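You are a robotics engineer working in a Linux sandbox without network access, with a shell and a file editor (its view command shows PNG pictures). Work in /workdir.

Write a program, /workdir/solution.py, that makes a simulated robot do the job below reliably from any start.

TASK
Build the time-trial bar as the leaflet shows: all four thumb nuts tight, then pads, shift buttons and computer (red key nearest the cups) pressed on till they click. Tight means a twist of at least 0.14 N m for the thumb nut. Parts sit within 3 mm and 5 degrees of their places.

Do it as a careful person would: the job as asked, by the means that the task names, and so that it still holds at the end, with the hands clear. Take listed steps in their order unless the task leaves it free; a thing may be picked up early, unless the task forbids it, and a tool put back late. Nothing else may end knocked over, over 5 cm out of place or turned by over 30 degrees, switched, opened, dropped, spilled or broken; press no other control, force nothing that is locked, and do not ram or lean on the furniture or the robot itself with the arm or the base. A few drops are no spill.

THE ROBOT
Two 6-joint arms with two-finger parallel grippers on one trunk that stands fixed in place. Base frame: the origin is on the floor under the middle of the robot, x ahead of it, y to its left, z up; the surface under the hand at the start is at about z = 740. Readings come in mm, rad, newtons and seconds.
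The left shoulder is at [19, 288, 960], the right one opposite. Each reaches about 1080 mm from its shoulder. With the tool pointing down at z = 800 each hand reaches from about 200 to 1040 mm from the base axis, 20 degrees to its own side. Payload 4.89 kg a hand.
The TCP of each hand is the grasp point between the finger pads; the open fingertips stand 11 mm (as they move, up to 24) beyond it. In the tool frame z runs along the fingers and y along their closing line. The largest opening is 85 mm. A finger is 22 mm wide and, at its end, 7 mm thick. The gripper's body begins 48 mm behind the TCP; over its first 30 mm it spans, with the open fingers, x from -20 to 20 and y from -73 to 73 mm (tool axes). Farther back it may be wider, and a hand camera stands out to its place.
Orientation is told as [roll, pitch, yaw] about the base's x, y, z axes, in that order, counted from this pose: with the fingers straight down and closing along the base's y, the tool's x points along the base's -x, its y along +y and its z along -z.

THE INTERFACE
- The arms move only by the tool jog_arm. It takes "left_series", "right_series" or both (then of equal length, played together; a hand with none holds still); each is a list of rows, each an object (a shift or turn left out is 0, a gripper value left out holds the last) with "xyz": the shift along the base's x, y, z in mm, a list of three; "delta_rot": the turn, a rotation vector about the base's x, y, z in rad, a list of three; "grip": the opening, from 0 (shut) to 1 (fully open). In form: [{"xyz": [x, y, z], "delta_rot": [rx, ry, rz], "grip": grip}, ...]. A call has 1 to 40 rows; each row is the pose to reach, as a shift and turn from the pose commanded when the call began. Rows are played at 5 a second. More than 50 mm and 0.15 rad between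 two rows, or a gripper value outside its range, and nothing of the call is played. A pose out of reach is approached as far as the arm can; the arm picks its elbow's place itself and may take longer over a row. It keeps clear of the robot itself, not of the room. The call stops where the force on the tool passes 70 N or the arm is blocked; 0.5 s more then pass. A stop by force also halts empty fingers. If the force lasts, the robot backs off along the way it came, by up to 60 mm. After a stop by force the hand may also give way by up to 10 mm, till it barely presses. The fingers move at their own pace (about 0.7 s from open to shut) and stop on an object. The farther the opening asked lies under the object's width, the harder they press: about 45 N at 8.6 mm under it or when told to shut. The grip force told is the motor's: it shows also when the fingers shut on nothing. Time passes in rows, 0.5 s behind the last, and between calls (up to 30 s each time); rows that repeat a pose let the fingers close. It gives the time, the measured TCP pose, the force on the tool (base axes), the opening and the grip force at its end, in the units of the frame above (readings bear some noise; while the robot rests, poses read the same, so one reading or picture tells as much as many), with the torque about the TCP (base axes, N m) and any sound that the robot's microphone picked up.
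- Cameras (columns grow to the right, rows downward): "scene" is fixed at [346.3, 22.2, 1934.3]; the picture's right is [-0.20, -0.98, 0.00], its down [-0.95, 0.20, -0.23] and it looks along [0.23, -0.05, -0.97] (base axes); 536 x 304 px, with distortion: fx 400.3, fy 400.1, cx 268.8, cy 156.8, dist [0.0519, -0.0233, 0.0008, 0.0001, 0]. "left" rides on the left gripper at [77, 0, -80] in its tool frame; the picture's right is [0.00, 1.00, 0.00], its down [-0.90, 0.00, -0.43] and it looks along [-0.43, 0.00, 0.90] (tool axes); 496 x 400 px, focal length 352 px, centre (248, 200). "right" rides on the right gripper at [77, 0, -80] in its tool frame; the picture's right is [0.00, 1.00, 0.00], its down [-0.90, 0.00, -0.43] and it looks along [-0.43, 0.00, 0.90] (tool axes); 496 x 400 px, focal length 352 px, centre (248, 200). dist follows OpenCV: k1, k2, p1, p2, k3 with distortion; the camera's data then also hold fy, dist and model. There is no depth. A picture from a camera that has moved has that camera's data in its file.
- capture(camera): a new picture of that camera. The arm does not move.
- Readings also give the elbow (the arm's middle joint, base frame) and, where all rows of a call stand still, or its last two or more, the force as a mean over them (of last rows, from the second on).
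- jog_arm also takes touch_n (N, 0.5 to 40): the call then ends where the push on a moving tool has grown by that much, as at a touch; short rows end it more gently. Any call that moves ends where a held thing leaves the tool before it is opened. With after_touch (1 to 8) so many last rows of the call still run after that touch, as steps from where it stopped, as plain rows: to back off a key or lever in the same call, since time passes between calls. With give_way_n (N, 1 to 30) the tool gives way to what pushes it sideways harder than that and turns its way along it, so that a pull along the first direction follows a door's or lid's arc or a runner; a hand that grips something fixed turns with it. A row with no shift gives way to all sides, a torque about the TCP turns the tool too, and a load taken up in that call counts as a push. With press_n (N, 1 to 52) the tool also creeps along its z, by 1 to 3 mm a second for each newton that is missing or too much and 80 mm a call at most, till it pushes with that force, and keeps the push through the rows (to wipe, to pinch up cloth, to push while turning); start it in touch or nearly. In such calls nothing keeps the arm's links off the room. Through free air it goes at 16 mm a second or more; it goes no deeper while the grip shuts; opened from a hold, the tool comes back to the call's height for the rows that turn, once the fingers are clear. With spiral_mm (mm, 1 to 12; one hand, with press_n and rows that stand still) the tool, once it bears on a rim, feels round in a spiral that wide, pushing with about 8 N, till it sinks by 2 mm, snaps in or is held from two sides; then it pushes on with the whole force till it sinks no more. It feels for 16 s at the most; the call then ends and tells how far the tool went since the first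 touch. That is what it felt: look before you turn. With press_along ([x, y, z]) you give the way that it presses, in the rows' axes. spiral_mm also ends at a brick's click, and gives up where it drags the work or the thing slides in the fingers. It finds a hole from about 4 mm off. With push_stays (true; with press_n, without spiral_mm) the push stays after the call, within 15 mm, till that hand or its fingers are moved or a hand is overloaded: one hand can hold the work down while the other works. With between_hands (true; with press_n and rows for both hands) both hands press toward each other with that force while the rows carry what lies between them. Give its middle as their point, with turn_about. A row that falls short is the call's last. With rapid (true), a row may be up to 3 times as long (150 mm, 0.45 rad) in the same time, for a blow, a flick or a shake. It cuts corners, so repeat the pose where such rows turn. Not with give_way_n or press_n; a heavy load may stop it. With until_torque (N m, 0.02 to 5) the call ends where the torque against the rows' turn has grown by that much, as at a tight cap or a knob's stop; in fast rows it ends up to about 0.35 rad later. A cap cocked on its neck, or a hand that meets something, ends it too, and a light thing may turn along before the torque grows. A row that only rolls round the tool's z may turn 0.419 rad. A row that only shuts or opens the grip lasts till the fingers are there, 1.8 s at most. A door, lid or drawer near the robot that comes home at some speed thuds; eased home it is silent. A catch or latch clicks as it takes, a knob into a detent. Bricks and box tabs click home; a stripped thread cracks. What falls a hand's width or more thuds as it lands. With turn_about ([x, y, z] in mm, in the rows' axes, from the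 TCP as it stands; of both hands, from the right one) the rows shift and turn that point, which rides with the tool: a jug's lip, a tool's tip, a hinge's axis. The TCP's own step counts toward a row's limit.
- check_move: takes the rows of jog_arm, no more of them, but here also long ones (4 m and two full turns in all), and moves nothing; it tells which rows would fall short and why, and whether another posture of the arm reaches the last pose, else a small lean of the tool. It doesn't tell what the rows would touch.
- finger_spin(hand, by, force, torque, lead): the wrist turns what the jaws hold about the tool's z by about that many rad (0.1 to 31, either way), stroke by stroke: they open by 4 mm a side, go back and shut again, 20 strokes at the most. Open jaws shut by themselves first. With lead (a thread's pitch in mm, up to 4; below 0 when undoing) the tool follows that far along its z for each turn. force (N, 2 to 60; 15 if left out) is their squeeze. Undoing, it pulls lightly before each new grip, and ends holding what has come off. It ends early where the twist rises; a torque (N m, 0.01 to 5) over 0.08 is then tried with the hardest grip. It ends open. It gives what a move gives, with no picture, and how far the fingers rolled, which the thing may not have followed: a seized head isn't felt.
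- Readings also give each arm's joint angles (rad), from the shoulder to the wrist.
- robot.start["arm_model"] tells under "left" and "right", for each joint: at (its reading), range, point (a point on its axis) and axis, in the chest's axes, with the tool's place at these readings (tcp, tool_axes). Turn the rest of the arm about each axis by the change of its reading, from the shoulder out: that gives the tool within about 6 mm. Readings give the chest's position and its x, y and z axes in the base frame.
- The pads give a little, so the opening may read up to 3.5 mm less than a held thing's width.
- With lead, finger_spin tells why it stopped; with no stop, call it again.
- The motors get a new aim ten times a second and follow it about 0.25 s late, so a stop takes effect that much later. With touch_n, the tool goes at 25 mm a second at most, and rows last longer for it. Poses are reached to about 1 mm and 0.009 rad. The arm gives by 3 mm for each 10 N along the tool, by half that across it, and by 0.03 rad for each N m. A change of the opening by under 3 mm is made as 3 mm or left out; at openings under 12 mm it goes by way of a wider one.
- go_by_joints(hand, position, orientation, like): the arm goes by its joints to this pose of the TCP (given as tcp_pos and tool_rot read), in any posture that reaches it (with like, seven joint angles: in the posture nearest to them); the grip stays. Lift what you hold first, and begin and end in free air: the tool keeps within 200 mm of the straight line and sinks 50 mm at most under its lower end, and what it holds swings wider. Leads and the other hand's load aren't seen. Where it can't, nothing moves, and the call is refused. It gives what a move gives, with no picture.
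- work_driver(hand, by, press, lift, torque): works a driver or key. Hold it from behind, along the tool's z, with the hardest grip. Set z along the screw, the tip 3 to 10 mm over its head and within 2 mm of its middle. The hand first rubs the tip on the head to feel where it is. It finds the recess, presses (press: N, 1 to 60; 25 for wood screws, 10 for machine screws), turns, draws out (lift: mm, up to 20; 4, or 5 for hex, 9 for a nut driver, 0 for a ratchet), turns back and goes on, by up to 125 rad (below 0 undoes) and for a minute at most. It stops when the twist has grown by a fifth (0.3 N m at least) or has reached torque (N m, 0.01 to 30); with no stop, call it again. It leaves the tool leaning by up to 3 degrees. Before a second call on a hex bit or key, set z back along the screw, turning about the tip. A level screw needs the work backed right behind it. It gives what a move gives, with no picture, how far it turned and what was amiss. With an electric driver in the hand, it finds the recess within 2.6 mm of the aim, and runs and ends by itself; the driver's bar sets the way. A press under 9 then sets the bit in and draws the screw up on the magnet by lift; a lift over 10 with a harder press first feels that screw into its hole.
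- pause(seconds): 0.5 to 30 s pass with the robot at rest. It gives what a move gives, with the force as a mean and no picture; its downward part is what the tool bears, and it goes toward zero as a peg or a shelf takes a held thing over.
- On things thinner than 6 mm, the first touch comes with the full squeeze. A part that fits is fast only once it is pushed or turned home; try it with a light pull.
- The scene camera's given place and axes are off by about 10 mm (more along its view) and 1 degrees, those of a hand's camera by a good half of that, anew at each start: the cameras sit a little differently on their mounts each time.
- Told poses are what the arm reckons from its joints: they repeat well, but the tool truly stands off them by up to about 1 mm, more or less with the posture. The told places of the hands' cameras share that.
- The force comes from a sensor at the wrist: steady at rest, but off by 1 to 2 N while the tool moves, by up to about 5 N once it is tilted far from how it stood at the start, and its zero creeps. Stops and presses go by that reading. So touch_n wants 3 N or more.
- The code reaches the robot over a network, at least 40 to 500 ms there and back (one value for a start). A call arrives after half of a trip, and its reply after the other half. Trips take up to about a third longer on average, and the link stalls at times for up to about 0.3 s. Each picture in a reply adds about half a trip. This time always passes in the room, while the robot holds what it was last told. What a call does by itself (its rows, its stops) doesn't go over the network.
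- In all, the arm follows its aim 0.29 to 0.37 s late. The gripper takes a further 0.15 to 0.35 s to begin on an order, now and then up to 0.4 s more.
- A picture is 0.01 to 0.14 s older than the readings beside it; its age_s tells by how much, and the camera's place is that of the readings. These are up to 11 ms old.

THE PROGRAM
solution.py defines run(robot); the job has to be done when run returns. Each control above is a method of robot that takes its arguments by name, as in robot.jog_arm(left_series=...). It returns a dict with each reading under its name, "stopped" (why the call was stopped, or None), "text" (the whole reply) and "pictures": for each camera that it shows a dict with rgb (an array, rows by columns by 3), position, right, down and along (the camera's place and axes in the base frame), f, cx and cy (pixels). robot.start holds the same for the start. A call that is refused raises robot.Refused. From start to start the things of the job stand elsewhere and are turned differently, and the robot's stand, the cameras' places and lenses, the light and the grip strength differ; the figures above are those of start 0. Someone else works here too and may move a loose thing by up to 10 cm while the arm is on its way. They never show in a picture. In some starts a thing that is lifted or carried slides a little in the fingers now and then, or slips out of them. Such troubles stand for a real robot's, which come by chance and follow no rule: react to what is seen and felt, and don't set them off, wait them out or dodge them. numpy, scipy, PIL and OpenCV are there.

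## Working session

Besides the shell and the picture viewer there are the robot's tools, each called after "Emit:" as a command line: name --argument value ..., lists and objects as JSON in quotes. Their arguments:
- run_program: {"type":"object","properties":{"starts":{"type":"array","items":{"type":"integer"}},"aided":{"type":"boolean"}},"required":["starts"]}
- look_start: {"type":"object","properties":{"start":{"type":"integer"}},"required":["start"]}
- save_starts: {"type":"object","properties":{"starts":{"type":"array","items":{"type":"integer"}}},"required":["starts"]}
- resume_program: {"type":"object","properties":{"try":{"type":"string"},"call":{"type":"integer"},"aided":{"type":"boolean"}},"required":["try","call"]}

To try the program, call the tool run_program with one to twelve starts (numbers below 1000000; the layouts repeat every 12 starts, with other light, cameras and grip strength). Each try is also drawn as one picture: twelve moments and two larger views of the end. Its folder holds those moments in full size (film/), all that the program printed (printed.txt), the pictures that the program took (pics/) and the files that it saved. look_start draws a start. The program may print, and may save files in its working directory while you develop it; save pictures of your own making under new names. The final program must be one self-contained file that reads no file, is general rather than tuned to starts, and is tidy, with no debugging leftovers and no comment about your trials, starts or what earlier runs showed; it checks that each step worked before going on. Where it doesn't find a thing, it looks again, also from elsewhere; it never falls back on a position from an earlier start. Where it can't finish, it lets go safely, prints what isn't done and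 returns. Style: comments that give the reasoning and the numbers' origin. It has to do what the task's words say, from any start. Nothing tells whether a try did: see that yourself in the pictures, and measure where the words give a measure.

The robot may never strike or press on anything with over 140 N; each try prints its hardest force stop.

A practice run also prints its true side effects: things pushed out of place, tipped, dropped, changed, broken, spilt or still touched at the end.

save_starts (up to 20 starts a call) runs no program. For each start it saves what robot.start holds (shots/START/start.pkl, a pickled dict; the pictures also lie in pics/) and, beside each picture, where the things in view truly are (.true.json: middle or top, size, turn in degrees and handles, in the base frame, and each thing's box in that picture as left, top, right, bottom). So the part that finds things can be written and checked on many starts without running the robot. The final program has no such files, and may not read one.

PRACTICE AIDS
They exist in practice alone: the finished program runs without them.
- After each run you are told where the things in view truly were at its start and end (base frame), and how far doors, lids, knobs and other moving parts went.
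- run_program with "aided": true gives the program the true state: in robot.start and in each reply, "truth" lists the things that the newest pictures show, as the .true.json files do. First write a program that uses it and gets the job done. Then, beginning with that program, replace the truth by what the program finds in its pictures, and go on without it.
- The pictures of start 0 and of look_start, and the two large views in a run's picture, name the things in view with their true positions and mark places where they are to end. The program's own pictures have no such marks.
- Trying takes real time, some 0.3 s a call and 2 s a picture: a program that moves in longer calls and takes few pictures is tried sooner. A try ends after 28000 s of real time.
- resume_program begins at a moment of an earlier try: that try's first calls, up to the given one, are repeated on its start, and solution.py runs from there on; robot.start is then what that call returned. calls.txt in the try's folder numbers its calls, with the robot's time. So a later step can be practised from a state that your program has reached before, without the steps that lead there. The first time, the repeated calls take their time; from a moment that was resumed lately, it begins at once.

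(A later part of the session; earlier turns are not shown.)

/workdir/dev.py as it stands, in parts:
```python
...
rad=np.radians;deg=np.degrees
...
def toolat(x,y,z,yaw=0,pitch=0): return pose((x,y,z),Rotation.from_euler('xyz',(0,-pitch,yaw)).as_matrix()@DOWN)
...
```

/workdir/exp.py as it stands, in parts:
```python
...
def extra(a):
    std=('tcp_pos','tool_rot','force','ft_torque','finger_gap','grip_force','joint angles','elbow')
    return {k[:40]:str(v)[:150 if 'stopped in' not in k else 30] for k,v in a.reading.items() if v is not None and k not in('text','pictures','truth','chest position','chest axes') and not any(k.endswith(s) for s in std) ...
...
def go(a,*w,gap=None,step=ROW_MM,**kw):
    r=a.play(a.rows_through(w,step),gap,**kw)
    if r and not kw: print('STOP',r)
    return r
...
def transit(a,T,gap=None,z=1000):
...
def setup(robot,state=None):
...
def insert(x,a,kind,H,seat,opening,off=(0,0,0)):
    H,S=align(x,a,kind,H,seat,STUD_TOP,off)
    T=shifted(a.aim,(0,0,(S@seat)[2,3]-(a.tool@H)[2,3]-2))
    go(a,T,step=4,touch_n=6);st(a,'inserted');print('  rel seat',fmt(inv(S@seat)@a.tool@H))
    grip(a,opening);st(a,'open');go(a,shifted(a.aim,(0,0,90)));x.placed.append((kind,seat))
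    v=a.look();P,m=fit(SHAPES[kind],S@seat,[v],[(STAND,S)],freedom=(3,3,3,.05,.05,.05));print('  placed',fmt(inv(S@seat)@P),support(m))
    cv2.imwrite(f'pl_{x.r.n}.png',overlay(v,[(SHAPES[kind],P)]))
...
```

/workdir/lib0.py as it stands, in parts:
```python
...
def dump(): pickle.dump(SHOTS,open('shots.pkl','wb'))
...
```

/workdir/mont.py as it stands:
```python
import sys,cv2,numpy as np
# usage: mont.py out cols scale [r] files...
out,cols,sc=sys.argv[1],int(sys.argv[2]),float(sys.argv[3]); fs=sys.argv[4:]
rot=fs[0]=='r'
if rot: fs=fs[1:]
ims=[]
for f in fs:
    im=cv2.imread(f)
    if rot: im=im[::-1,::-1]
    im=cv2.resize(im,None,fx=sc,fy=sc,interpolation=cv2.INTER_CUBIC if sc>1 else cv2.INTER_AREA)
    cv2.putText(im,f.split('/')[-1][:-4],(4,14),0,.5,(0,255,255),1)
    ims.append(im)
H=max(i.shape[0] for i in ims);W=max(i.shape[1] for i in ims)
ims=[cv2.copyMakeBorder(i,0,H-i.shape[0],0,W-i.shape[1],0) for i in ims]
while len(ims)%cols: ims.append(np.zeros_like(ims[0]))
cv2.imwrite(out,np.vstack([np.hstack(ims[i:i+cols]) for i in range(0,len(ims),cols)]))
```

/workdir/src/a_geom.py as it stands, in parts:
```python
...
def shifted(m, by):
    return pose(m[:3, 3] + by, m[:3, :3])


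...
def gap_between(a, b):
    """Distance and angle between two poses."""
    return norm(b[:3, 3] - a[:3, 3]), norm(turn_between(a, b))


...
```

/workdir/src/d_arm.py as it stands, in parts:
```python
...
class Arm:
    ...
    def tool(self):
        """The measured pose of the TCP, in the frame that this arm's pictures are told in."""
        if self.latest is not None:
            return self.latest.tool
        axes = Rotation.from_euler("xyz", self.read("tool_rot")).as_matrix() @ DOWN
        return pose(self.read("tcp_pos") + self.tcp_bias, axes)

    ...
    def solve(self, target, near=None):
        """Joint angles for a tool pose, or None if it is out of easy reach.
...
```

```bash
cd /workdir; cut -c1-230 runs/011_start1/printed.txt | head -90; ls runs/011_start1 runs/011_start1/pics | grep png | tr '\n' ' '; python3 mont.py v/a.png 4 .9 r $(ls runs/011_start1/pics/*.png | tail -16)
```

```text
nut at [567.6  176.22 740.02] [ 0.   -0.01  0.7 ] 1.0
[4] down: z [567.41 175.76 768.7 ] F [ 0.  -0.3 -0.4] M [ 0.04 -0.02  0.05] gap 34.4 gf 0.0 {'time': '468.7'}
[5] gripped: z [567.41 175.76 768.8 ] F [ 0.3 -0.4  0.1] M [0.02 0.02 0.05] gap 20.0 gf 56.6 {'time': '470.3'}
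[6] lifted: z [567.71 175.96 808.8 ] F [ 0.3  0.2 -0.9] M [-0.04  0.02  0.  ] gap 20.0 gf 56.8 {'time': '471.6'}
  held moved [ 0.65 -0.23 -0.81] [ 0.12 -2.51 -0.01] 0.88 stand moved [ 21.59  54.91 144.25] [ 0.07  0.   -0.13] 0.89 rel [ 1.28 -0.63  8.76] [-0.04 -2.69  0.22]
    exact [-0.07  0.28 -0.25] [ 0.11 -0.2   0.1 ]
  held moved [-0.1  -0.01  0.11] [ 0.46 -0.28 -0.  ] 0.9 stand moved [ 21.81  55.16 144.01] [ 0.01 -0.02 -0.13] 0.89 rel [-0.13 -0.15  3.76] [ 0.38 -0.48 -0.13]
[11] nut down: z [672.8   18.15 908.97] F [ 3.9 -1.2 -0.7] M [ 0.14 -0.03 -0.01] gap 20.0 gf 56.6 {'time': '478.5', 'stopped in row 6 (left hand)': 'the force on the tool changed '}
[ 22.92  55.08 139.46] [ 0.41 -0.8  -0.1 ]
[12] spin: z [672.7   17.95 906.87] F [ 0.5 -0.1 -0.3] M [0.   0.06 0.04] gap 29.3 gf 0.1 {'time': '544.4', 'fingers rolled': '18.675', 'strokes': '7'}
None
[ 20.93  54.73 137.43] [  -0.59   -5.48 -169.35]
[13] spin: z [672.8   17.95 905.37] F [ 0.1 -0.5  0.7] M [0.07 0.   0.04] gap 29.3 gf 0.0 {'time': '608.8', 'fingers rolled': '15.708', 'strokes': '6'}
None
[ 21.03  54.72 135.93] [  -0.53   -5.48 -169.76]
[14] spin: z [672.8   17.85 905.27] F [ 0.  -0.9  0.1] M [ 0.1  -0.01  0.  ] gap 29.3 gf 0.1 {'time': '634.0', 'fingers rolled': '2.234', 'strokes': '3'}
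the twist at the wrist rose to the torque asked for
[ 21.84  54.   135.79] [  -2.06   -3.23 -104.54]
[18] respin: z [628.07  17.85 901.93] F [ 0.4 -0.4  0.1] M [0.06 0.06 0.03] gap 29.3 gf 0.0 {'time': '652.9', 'fingers rolled': '0.14', 'strokes': '2'}
the twist at the wrist rose to the torque asked for
SAVED s5 19
pad at [809.86 370.32 739.63] [ 0.01 -0.03  1.47] 0.924524178578624
[23] down: z [809.66 370.37 771.17] F [-0.1 -0.2  0.7] M [ 0.02 -0.03  0.02] gap 70.4 gf 0.1 {'time': '661.8'}
[24] gripped: z [809.66 370.37 771.27] F [0.1 0.  0.5] M [-0.01  0.02  0.02] gap 54.0 gf 56.0 {'time': '664.0'}
[25] lifted: z [809.86 370.07 811.47] F [ 0.6 -0.5 -0.2] M [0.08 0.07 0.02] gap 54.0 gf 56.0 {'time': '665.3'}
  held moved [0.29 0.16 0.29] [ 0.22  0.39 -0.06] 0.86 stand moved [  0.41  55.26 147.92] [ 0.04  0.11 -0.04] 0.93 rel [ 0.08 -0.01  9.7 ] [0.28 0.19 0.02]
    exact [-0.19  0.24 -0.8 ] [ 0.15  0.05 -0.01]
    exact [ 0.31 -0.06 -0.51] [-0.08 -0.01 -0.18]
    exact [-0.28  0.64  0.2 ] [ 0.03  0.05 -0.07]
    exact [-0.59  0.14 -0.2 ] [-0.03 -0.07 -0.36]
  held moved [-0.62  0.19  0.79] [-0.31  0.67 -0.36] 0.74 stand moved [  0.38  55.38 147.84] [ 0.03  0.12 -0.06] 0.96 rel [-0.35  0.13  3.53] [-0.26  0.52  0.01]
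[33] touch: z [649.14  17.97 905.62] F [ 0.4 -0.7  1.5] M [0.05 0.01 0.03] gap 54.0 gf 55.8 {'time': '676.6', 'stopped in row 8 (left hand)': 'the force on the tool changed '}
[ -0.98  54.74 135.23] [-0.27  0.6   0.02]
[35] press 8: z [650.28  17.63 906.25] F [-0.8 -0.1  8.3] M [0.14 0.07 0.03] gap 54.0 gf 55.5 {'time': '678.7'}
[  0.15  54.4  135.86] [-0.27  0.6   0.02]
[36] press 16: z [650.18  17.93 906.15] F [ 0.3 -1.5 14.6] M [0.16 0.1  0.03] gap 54.0 gf 56.0 {'time': '680.7'}
[  0.08  54.7  135.76] [-0.27  0.55  0.02]
[37] press 24: z [650.28  17.73 905.95] F [-0.9 -0.5 24.4] M [0.11 0.15 0.03] gap 54.0 gf 56.1 {'time': '682.6'}
[  0.31  54.47 135.56] [-0.32  0.32  0.02]
[38] press 32: z [650.48  17.73 905.85] F [-2.8  0.6 32.8] M [0.06 0.15 0.02] gap 54.0 gf 56.0 {'time': '684.6'}
[  0.57  54.41 135.46] [-0.44  0.2   0.02]
[39] press 40: z [650.18  17.53 904.95] F [-7.   1.4 38.5] M [0.19 0.21 0.01] gap 54.0 gf 56.1 {'time': '686.6', 'heard': 'snap'}
[  0.24  54.34 134.56] [-0.21  0.26 -0.04]
[40] press 50: z [650.38  17.73 904.15] F [-9.7  3.5 48.8] M [0.09 0.09 0.  ] gap 54.0 gf 56.1 {'time': '688.5'}
[  0.68  54.42 133.77] [-0.44 -0.2  -0.04]
[42] pull: z [650.12  17.41 903.89] F [-9.1  3.1 44.8] M [0.08 0.06 0.01] gap 54.0 gf 55.9 {'time': '690.1'}
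[43] open: z [650.12  17.41 903.89] F [-0.1 -0.4  0.4] M [ 0.07 -0.04  0.01] gap 58.8 gf 0.0 {'time': '692.3'}
  placed [ -1.54  54.12 134.68] [ 0.22 -1.5   0.39] 0.705086527053358
SAVED s6 46
button at [ 455.29 -206.29  740.52] [-0.   -0.01  6.72] 0.9667169636191648
[50] down: z [ 455.33 -206.17  776.12] F [0.9 0.1 0.3] M [-0.01  0.14 -0.02] gap 37.7 gf 0.1 {'time': '704.9'}
[51] gripped: z [ 455.43 -206.07  776.22] F [1.2 0.4 0.2] M [-0.07  0.15 -0.01] gap 23.2 gf 57.2 {'time': '706.4'}
[52] lifted: z [ 455.23 -206.27  816.12] F [ 1.8  0.7 -0.9] M [-0.09  0.26 -0.03] gap 23.2 gf 57.0 {'time': '707.7'}
  held moved [-0.21 -0.19 -0.12] [-0.72  0.36 -0.  ] 0.74 stand moved [171.64 -54.88 205.95] [-0.    0.01  0.07] 1.0 rel [ 0.29 -0.69 10.42] [-1.    0.2  -0.17]
    exact [0.5  0.15 0.58] [-0.    0.26 -0.03]
    exact [ 0.1  -0.25 -0.22] [ 0.23 -0.03  0.08]
  held moved [-0.04  0.08  0.01] [0.18 0.02 0.  ] 0.76 stand moved [171.83 -54.88 205.94] [ 0.01  0.   -0.01] 1.0 rel [-0.05 -0.09  3.46] [ 0.13 -0.17 -0.13]
[58] touch: z [823.29 -90.59 972.76] F [2.5 0.4 0.9] M [-0.03  0.05 -0.03] gap 23.2 gf 56.9 {'time': '716.4', 'stopped in row 7 (right hand)': 'the force on the tool changed '}
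[172.55 -55.45 196.55] [ 0.17 -0.23 -0.12]
[60] press 8: z [825.45 -89.81 968.83] F [ 7.5 -0.3  5. ] M [ 0.   -0.01 -0.03] gap 23.2 gf 56.4 {'time': '718.5'}
[174.96 -54.7  192.61] [ 0.12 -0.63 -0.12]
[61] press 16: z [828.95 -90.41 961.53] F [19.  -0.1 11.7] M [ 0.06 -0.12 -0.03] gap 23.2 gf 56.6 {'time': '720.5'}
[178.91 -55.22 185.31] [ 0.23 -1.38 -0.24]
[62] press 24: z [831.05 -90.71 956.63] F [23.8 -0.4 21.5] M [-0.06 -0.34  0.04] gap 23.2 gf 56.1 {'time': '722.4'}
[181.39 -55.48 180.41] [ 0.29 -2.01 -0.12]
[63] press 32: z [832.45 -91.51 951.53] F [26.4 -0.6 27.4] M [-0.02 -0.39  0.04] gap 22.8 gf 56.6 {'time': '724.4', 'heard': 'snap'}
[183.03 -56.31 175.32] [ 0.24 -2.41 -0.24]
[64] press 40: z [833.05 -91.11 948.93] F [24.3 -0.7 38.5] M [-0.08 -0.56  0.06] gap 22.8 gf 56.5 {'time': '726.3'}
[183.94 -55.91 172.73] [ 0.24 -2.93 -0.13]
[65] press 50: z [831.65 -90.61 944.23] F [20.5 -1.2 49.8] M [-0.19 -0.42  0.03] gap 22.8 gf 56.9 {'time': '728.2'}
[182.57 -55.43 168.04] [ 0.18 -2.98 -0.13]
[67] pull: z [831.26 -90.34 944.25] F [20.8 -0.7 45.4] M [-0.19 -0.48  0.07] gap 22.8 gf 56.4 {'time': '729.8'}
[68] open: z [823.16 -89.64 916.65] F [ 0.7  0.4 -1.3] M [-0.04  0.12 -0.04] gap 34.4 gf 0.0 {'time': '731.1'}
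  placed [174.38 -55.38 195.88] [-0.1  -3.89  0.05] 0.3442091936301512
SAVED s7 70
computer at [ 862.3  -371.53  740.4 ] [-0.   -0.01 70.15] 0.7564189805649789
[74] down: z [ 862.16 -371.46  768.47] F [ 0.6  0.6 -0.5] M [-0.08  0.11 -0.03] gap 62.4 gf 0.0 {'time': '740.2'}
[75] gripped: z [ 862.06 -371.46  768.57] F [ 0.4  0.6 -0.6] M [-0.08  0.09 -0.04] gap 46.1 gf 55.5 {'time': '742.4'}
[76] lifted: z [ 861.96 -371.66  808.57] F [ 0.8  1.2 -1.4] M [-0.18  0.12 -0.05] gap 46.1 gf 55.2 {'time': '743.7'}
  held moved [0.37 0.27 0.16] [-0.1   0.09  0.1 ] 0.64 stand moved [ 91.74   0.59 123.99] [-0.01  0.05  0.17] 0.71 rel [ 0.74 -0.35  9.87] [0.01 0.18 0.12]
    exact [-0.11 -0.24 -0.27] [0.29 0.07 0.19]
    exact [-0.02  0.16 -0.47] [-0.11  0.07 -0.21]
  held moved [-0.    0.01  0.01] [ 0.04  0.01 -0.  ] 0.63 stand moved [ 91.78   0.74 123.98] [-0.01  0.05  0.19] 0.91 rel [0.02 0.22 3.5 ] [ 0.1  -0.05  0.19]
[82] touch: z [742.16 -35.33 888.95] F [ 0.1  0.1 -1. ] M [-0.07  0.04 -0.02] gap 46.1 gf 55.4 {'time': '752.5', 'stopped in row 4 (right hand)': 'the force on the tool changed '}
[ 91.74  -0.6  120.79] [0.04 0.07 0.19]
[84] press 8: z [742.12 -34.86 887.3 ] F [-1.3 -3.2  7.1] M [-0.19  0.15 -0.04] gap 46.1 gf 55.2 {'time': '754.6'}
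[ 91.75  -0.18 119.15] [-0.08 -0.04  0.19]
[85] press 16: z [742.42 -34.86 887.2 ] F [-3.1 -3.9 14.6] M [-0.19  0.18 -0.05] gap 46.1 gf 55.3 {'time': '756.5'}
[ 92.11  -0.18 119.05] [-0.08 -0.16  0.08]
[86] press 24: z [742.22 -35.16 886.2 ] F [-4.1 -4.9 22.4] M [-0.17  0.36 -0.02] gap 46.1 gf 55.4 {'time': '758.5', 'heard': 'snap'}
al_10.png al_27.png al_32.png al_54.png al_57.png al_78.png al_8.png al_81.png film.png pl_45.png pl_70.png pl_94.png 236_left.png 238_left.png 244_left.png 246_left.png 254_left.png 260_left.png 266_left.png 271_left.png 273_left.png 281_left.png 285_left.png 288_right.png 294_right.png 297_right.png 299_right.png 307_right.png 311_right.png 313_right.png 319_right.png 322_right.png 324_right.png 331_right.png 336_right.png 
```

View /workdir/v/a.png

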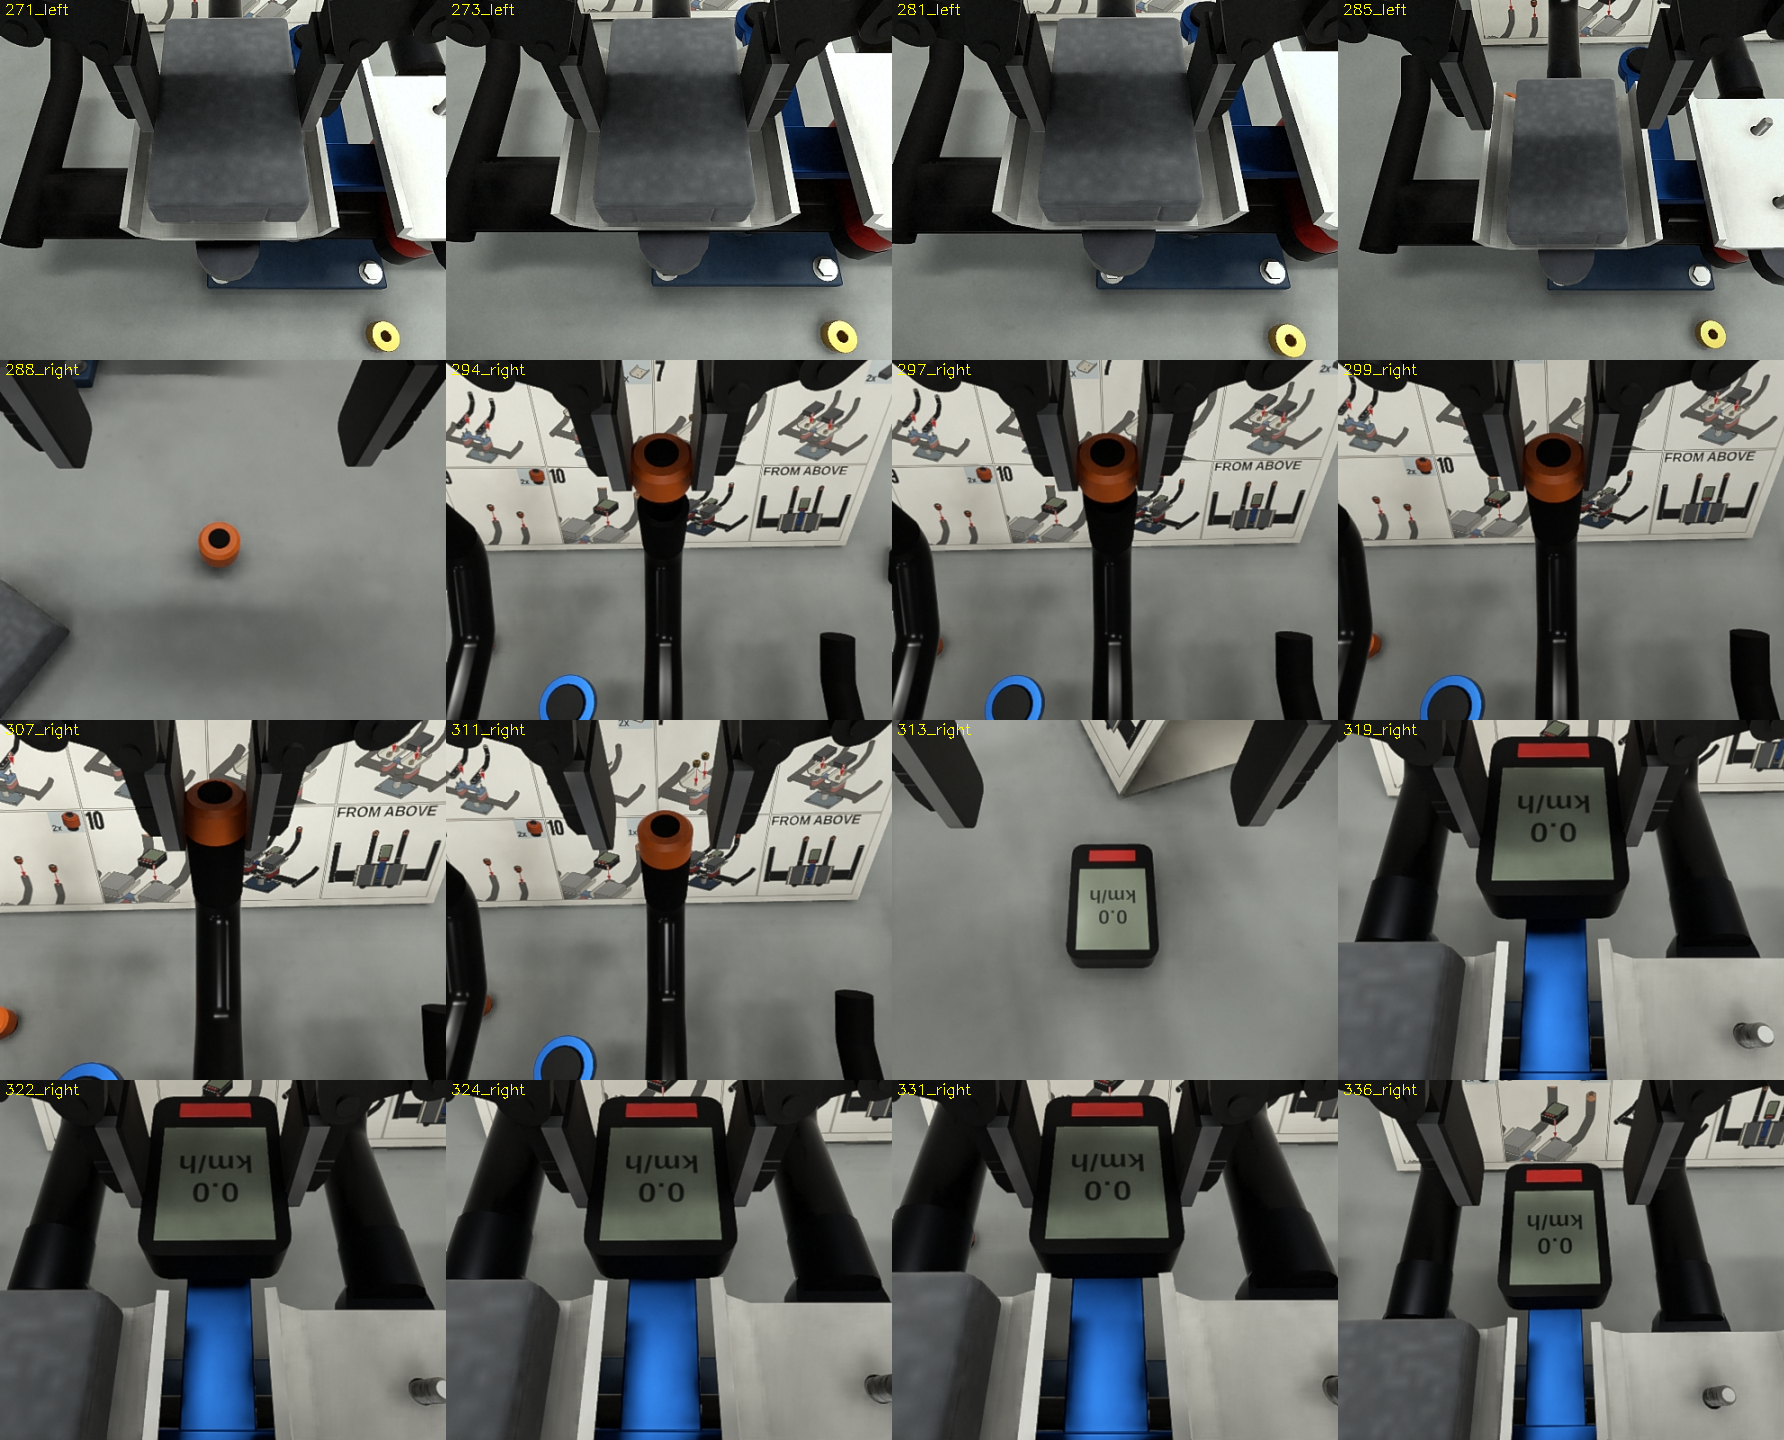

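```bash
cd /workdir; python3 mont.py v/a.png 3 1.2 $(for i in 0 1 2 3 4 5 6 7 8 9 10 11; do echo shots/$i/pics/000_scene.png; done); python3 - <<'E'
import json,pickle,numpy as np
for i in list(range(14))+[17,29]:
    s=pickle.load(open(f'shots/{i}/start.pkl','rb'))
    print(i,s['left_tcp_pos'],s['right_tcp_pos'],s['left_tool_rot'],s['chest position'],np.round(s['pictures']['scene']['position']))
print(s['arm_model']['left'])
E
```

```text
0 [545.4, 130.1, 1135.4] [493.0, -343.2, 1101.9] [-0.002, 0.0, 0.002] [-0.1, 0.0, 959.9] [ 346.   22. 1934.]
1 [612.3, 260.3, 1139.6] [590.9, -311.7, 1103.6] [-0.002, 0.0, -0.002] [0.1, 0.0, 959.9] [ 325. -125. 1971.]
2 [661.3, 448.5, 1087.3] [547.4, -122.1, 1085.2] [0.0, 0.0, -0.002] [0.0, 0.0, 960.0] [ 266. -840. 1242.]
3 [570.8, 199.1, 1082.0] [499.2, -256.1, 1093.8] [-0.002, -0.002, -0.002] [-0.1, -0.0, 960.1] [ 284.  138. 1931.]
4 [511.2, 230.3, 1053.0] [574.0, -219.1, 1133.5] [0.0, 0.0, -0.002] [0.0, 0.0, 960.0] [ 270. -747. 1294.]
5 [523.4, 201.1, 1149.9] [534.5, -167.5, 1124.9] [0.0, 0.0, 0.002] [-0.1, 0.1, 960.0] [  397. -1091.  1708.]
6 [541.8, 144.5, 1123.5] [638.3, -354.3, 1123.4] [0.0, -0.002, 0.0] [-0.1, 0.0, 960.1] [ 396.   93. 1902.]
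7 [614.8, 320.3, 1061.7] [532.6, -174.8, 1047.1] [0.0, -0.002, 0.0] [0.1, -0.2, 959.9] [ 273.  192. 1925.]
8 [640.0, 310.6, 1078.1] [534.0, -170.0, 1150.8] [0.0, 0.0, 0.002] [-0.1, 0.1, 960.1] [ 213.   10. 1951.]
9 [584.7, 201.7, 1141.8] [531.4, -178.7, 1049.2] [0.0, 0.0, -0.002] [0.1, -0.0, 959.9] [ 284.  -42. 1927.]
10 [538.4, 156.2, 1085.1] [636.8, -404.4, 1053.4] [0.0, 0.0, 0.0] [0.1, 0.1, 960.1] [ -36. -776. 1537.]
11 [500.9, 251.5, 1088.0] [587.2, -203.9, 1066.6] [0.0, 0.002, -0.002] [-0.1, -0.1, 960.0] [ 195.   54. 1905.]
12 [541.8, 143.2, 1043.6] [591.9, -414.9, 1122.3] [0.0, 0.002, 0.0] [-0.1, 0.0, 960.0] [ 373. -151. 1925.]
13 [532.7, 173.6, 1064.9] [613.4, -261.0, 1109.0] [0.0, 0.0, -0.002] [0.0, -0.1, 959.9] [ 333.  -48. 1973.]
17 [515.0, 221.8, 1093.4] [515.1, -220.6, 1111.0] [0.0, 0.0, 0.0] [0.1, 0.1, 960.0] [ 477.  177. 1937.]
29 [509.9, 232.0, 1053.9] [537.6, -160.2, 1090.1] [0.0, 0.001, -0.002] [0.0, 0.2, 960.0] [ 398.  191. 1912.]
{'at': [0.11694, -0.03037, 0.0, 1.82945, 1.79751, 1.56975, 0.11572], 'range': [[-2.96706, 2.96706], [-1.65806, 1.95477], [0.0, 0.0], [0.03491, 2.86234], [-1.15192, 4.76475], [-2.96706, 2.96706], [-3.05433, 3.05433]], 'point': [[60.0, 420.0, 0.0], [43.9, 282.9, 0.0], [43.9, 282.9, 0.0], [46.4, 414.6, 424.8], [425.6, 370.0, 336.1], [410.8, 243.9, 336.1], [509.9, 232.1, 235.9]], 'axis': [[0.0, 0.0, -1.0], [0.1166, 0.9932, 0.0], [0.0, 0.0, 0.0], [0.1166, 0.9932, 0.0], [-0.1166, -0.9932, 0.0], [0.9932, -0.1166, -0.0016], [0.0017, 0.0008, 1.0]], 'slides': [False, False, False, False, False, False, False], 'tcp': [509.7, 232.0, 93.9], 'tool_axes': [[-1.0, 0.0011, 0.0017], [0.0011, 1.0, -0.0008], [-0.0017, -0.0008, -1.0]]}
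```

View /workdir/v/a.png

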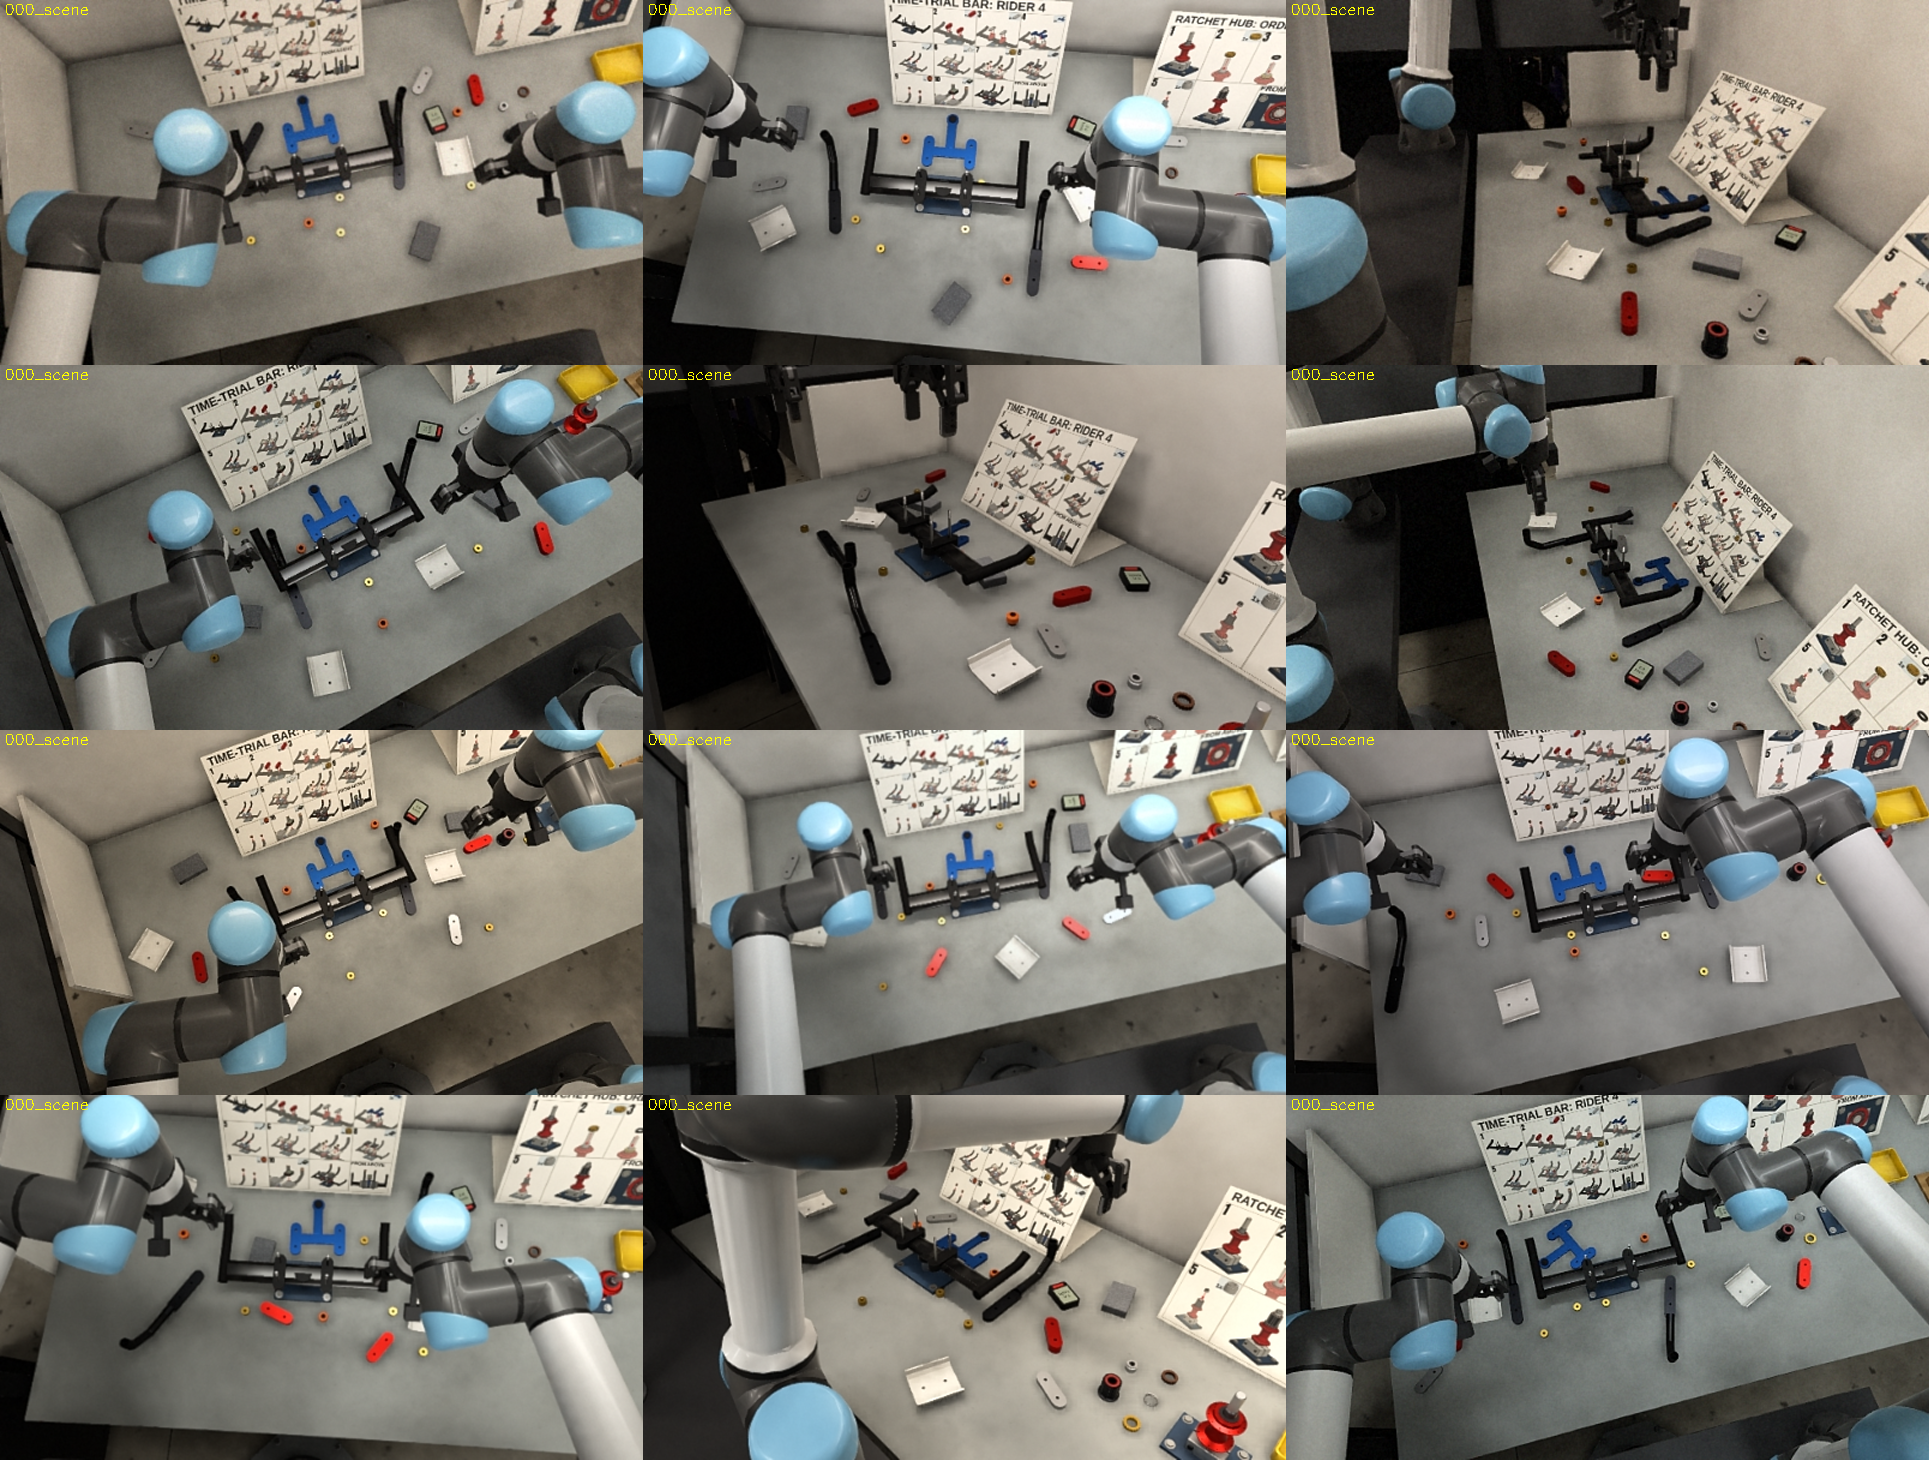

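```bash
cd /workdir; cat > solution.py <<'E'
import sys; sys.path.insert(0,'/workdir')
from exp import *
def run(robot):
    x=setup(robot);L,R=x.L,x.R;out=[]
    def shot(a,tag):
        p=robot.capture(camera=a.name)['pictures'][a.name];out.append((a.name,tag,p))
    shot(L,'start');shot(R,'start')
    for a in (L,R): go(a,shifted(a.tool,(0,0,1100-a.tool[2,3])),toolat(400,a.side*520,1100))
    for a in (L,R):
        s=a.side
        for i,(px,py,pz,yaw,pitch) in enumerate([(350,500,1060,0,0),(350,150,1060,0,0),(620,150,1060,0,0),(620,500,1060,0,0),(760,420,1060,0,0),
              (720,330,1060,-90,0),(720,100,1060,-90,0),(720,150,1060,-160,0),(480,330,1060,-90,0),(480,330,1060,90,0),(720,330,1060,90,0),(720,100,1060,90,0),(600,200,1100,0,25)]):
            T=toolat(px,s*py,pz,rad(yaw*s),rad(pitch))
            if a.solve(T) is None: print('no reach',a.name,i);continue
            transit(a,T,z=0);shot(a,i)
            if gap_between(a.tool,T)[0]>3: print('short',a.name,i,extra(a))
        transit(a,toolat(400,a.side*520,1100),z=0)
    pickle.dump(dict(model=robot.start['arm_model'],shots=out),open('shots.pkl','wb'))
E
```

```text
(no output)
```

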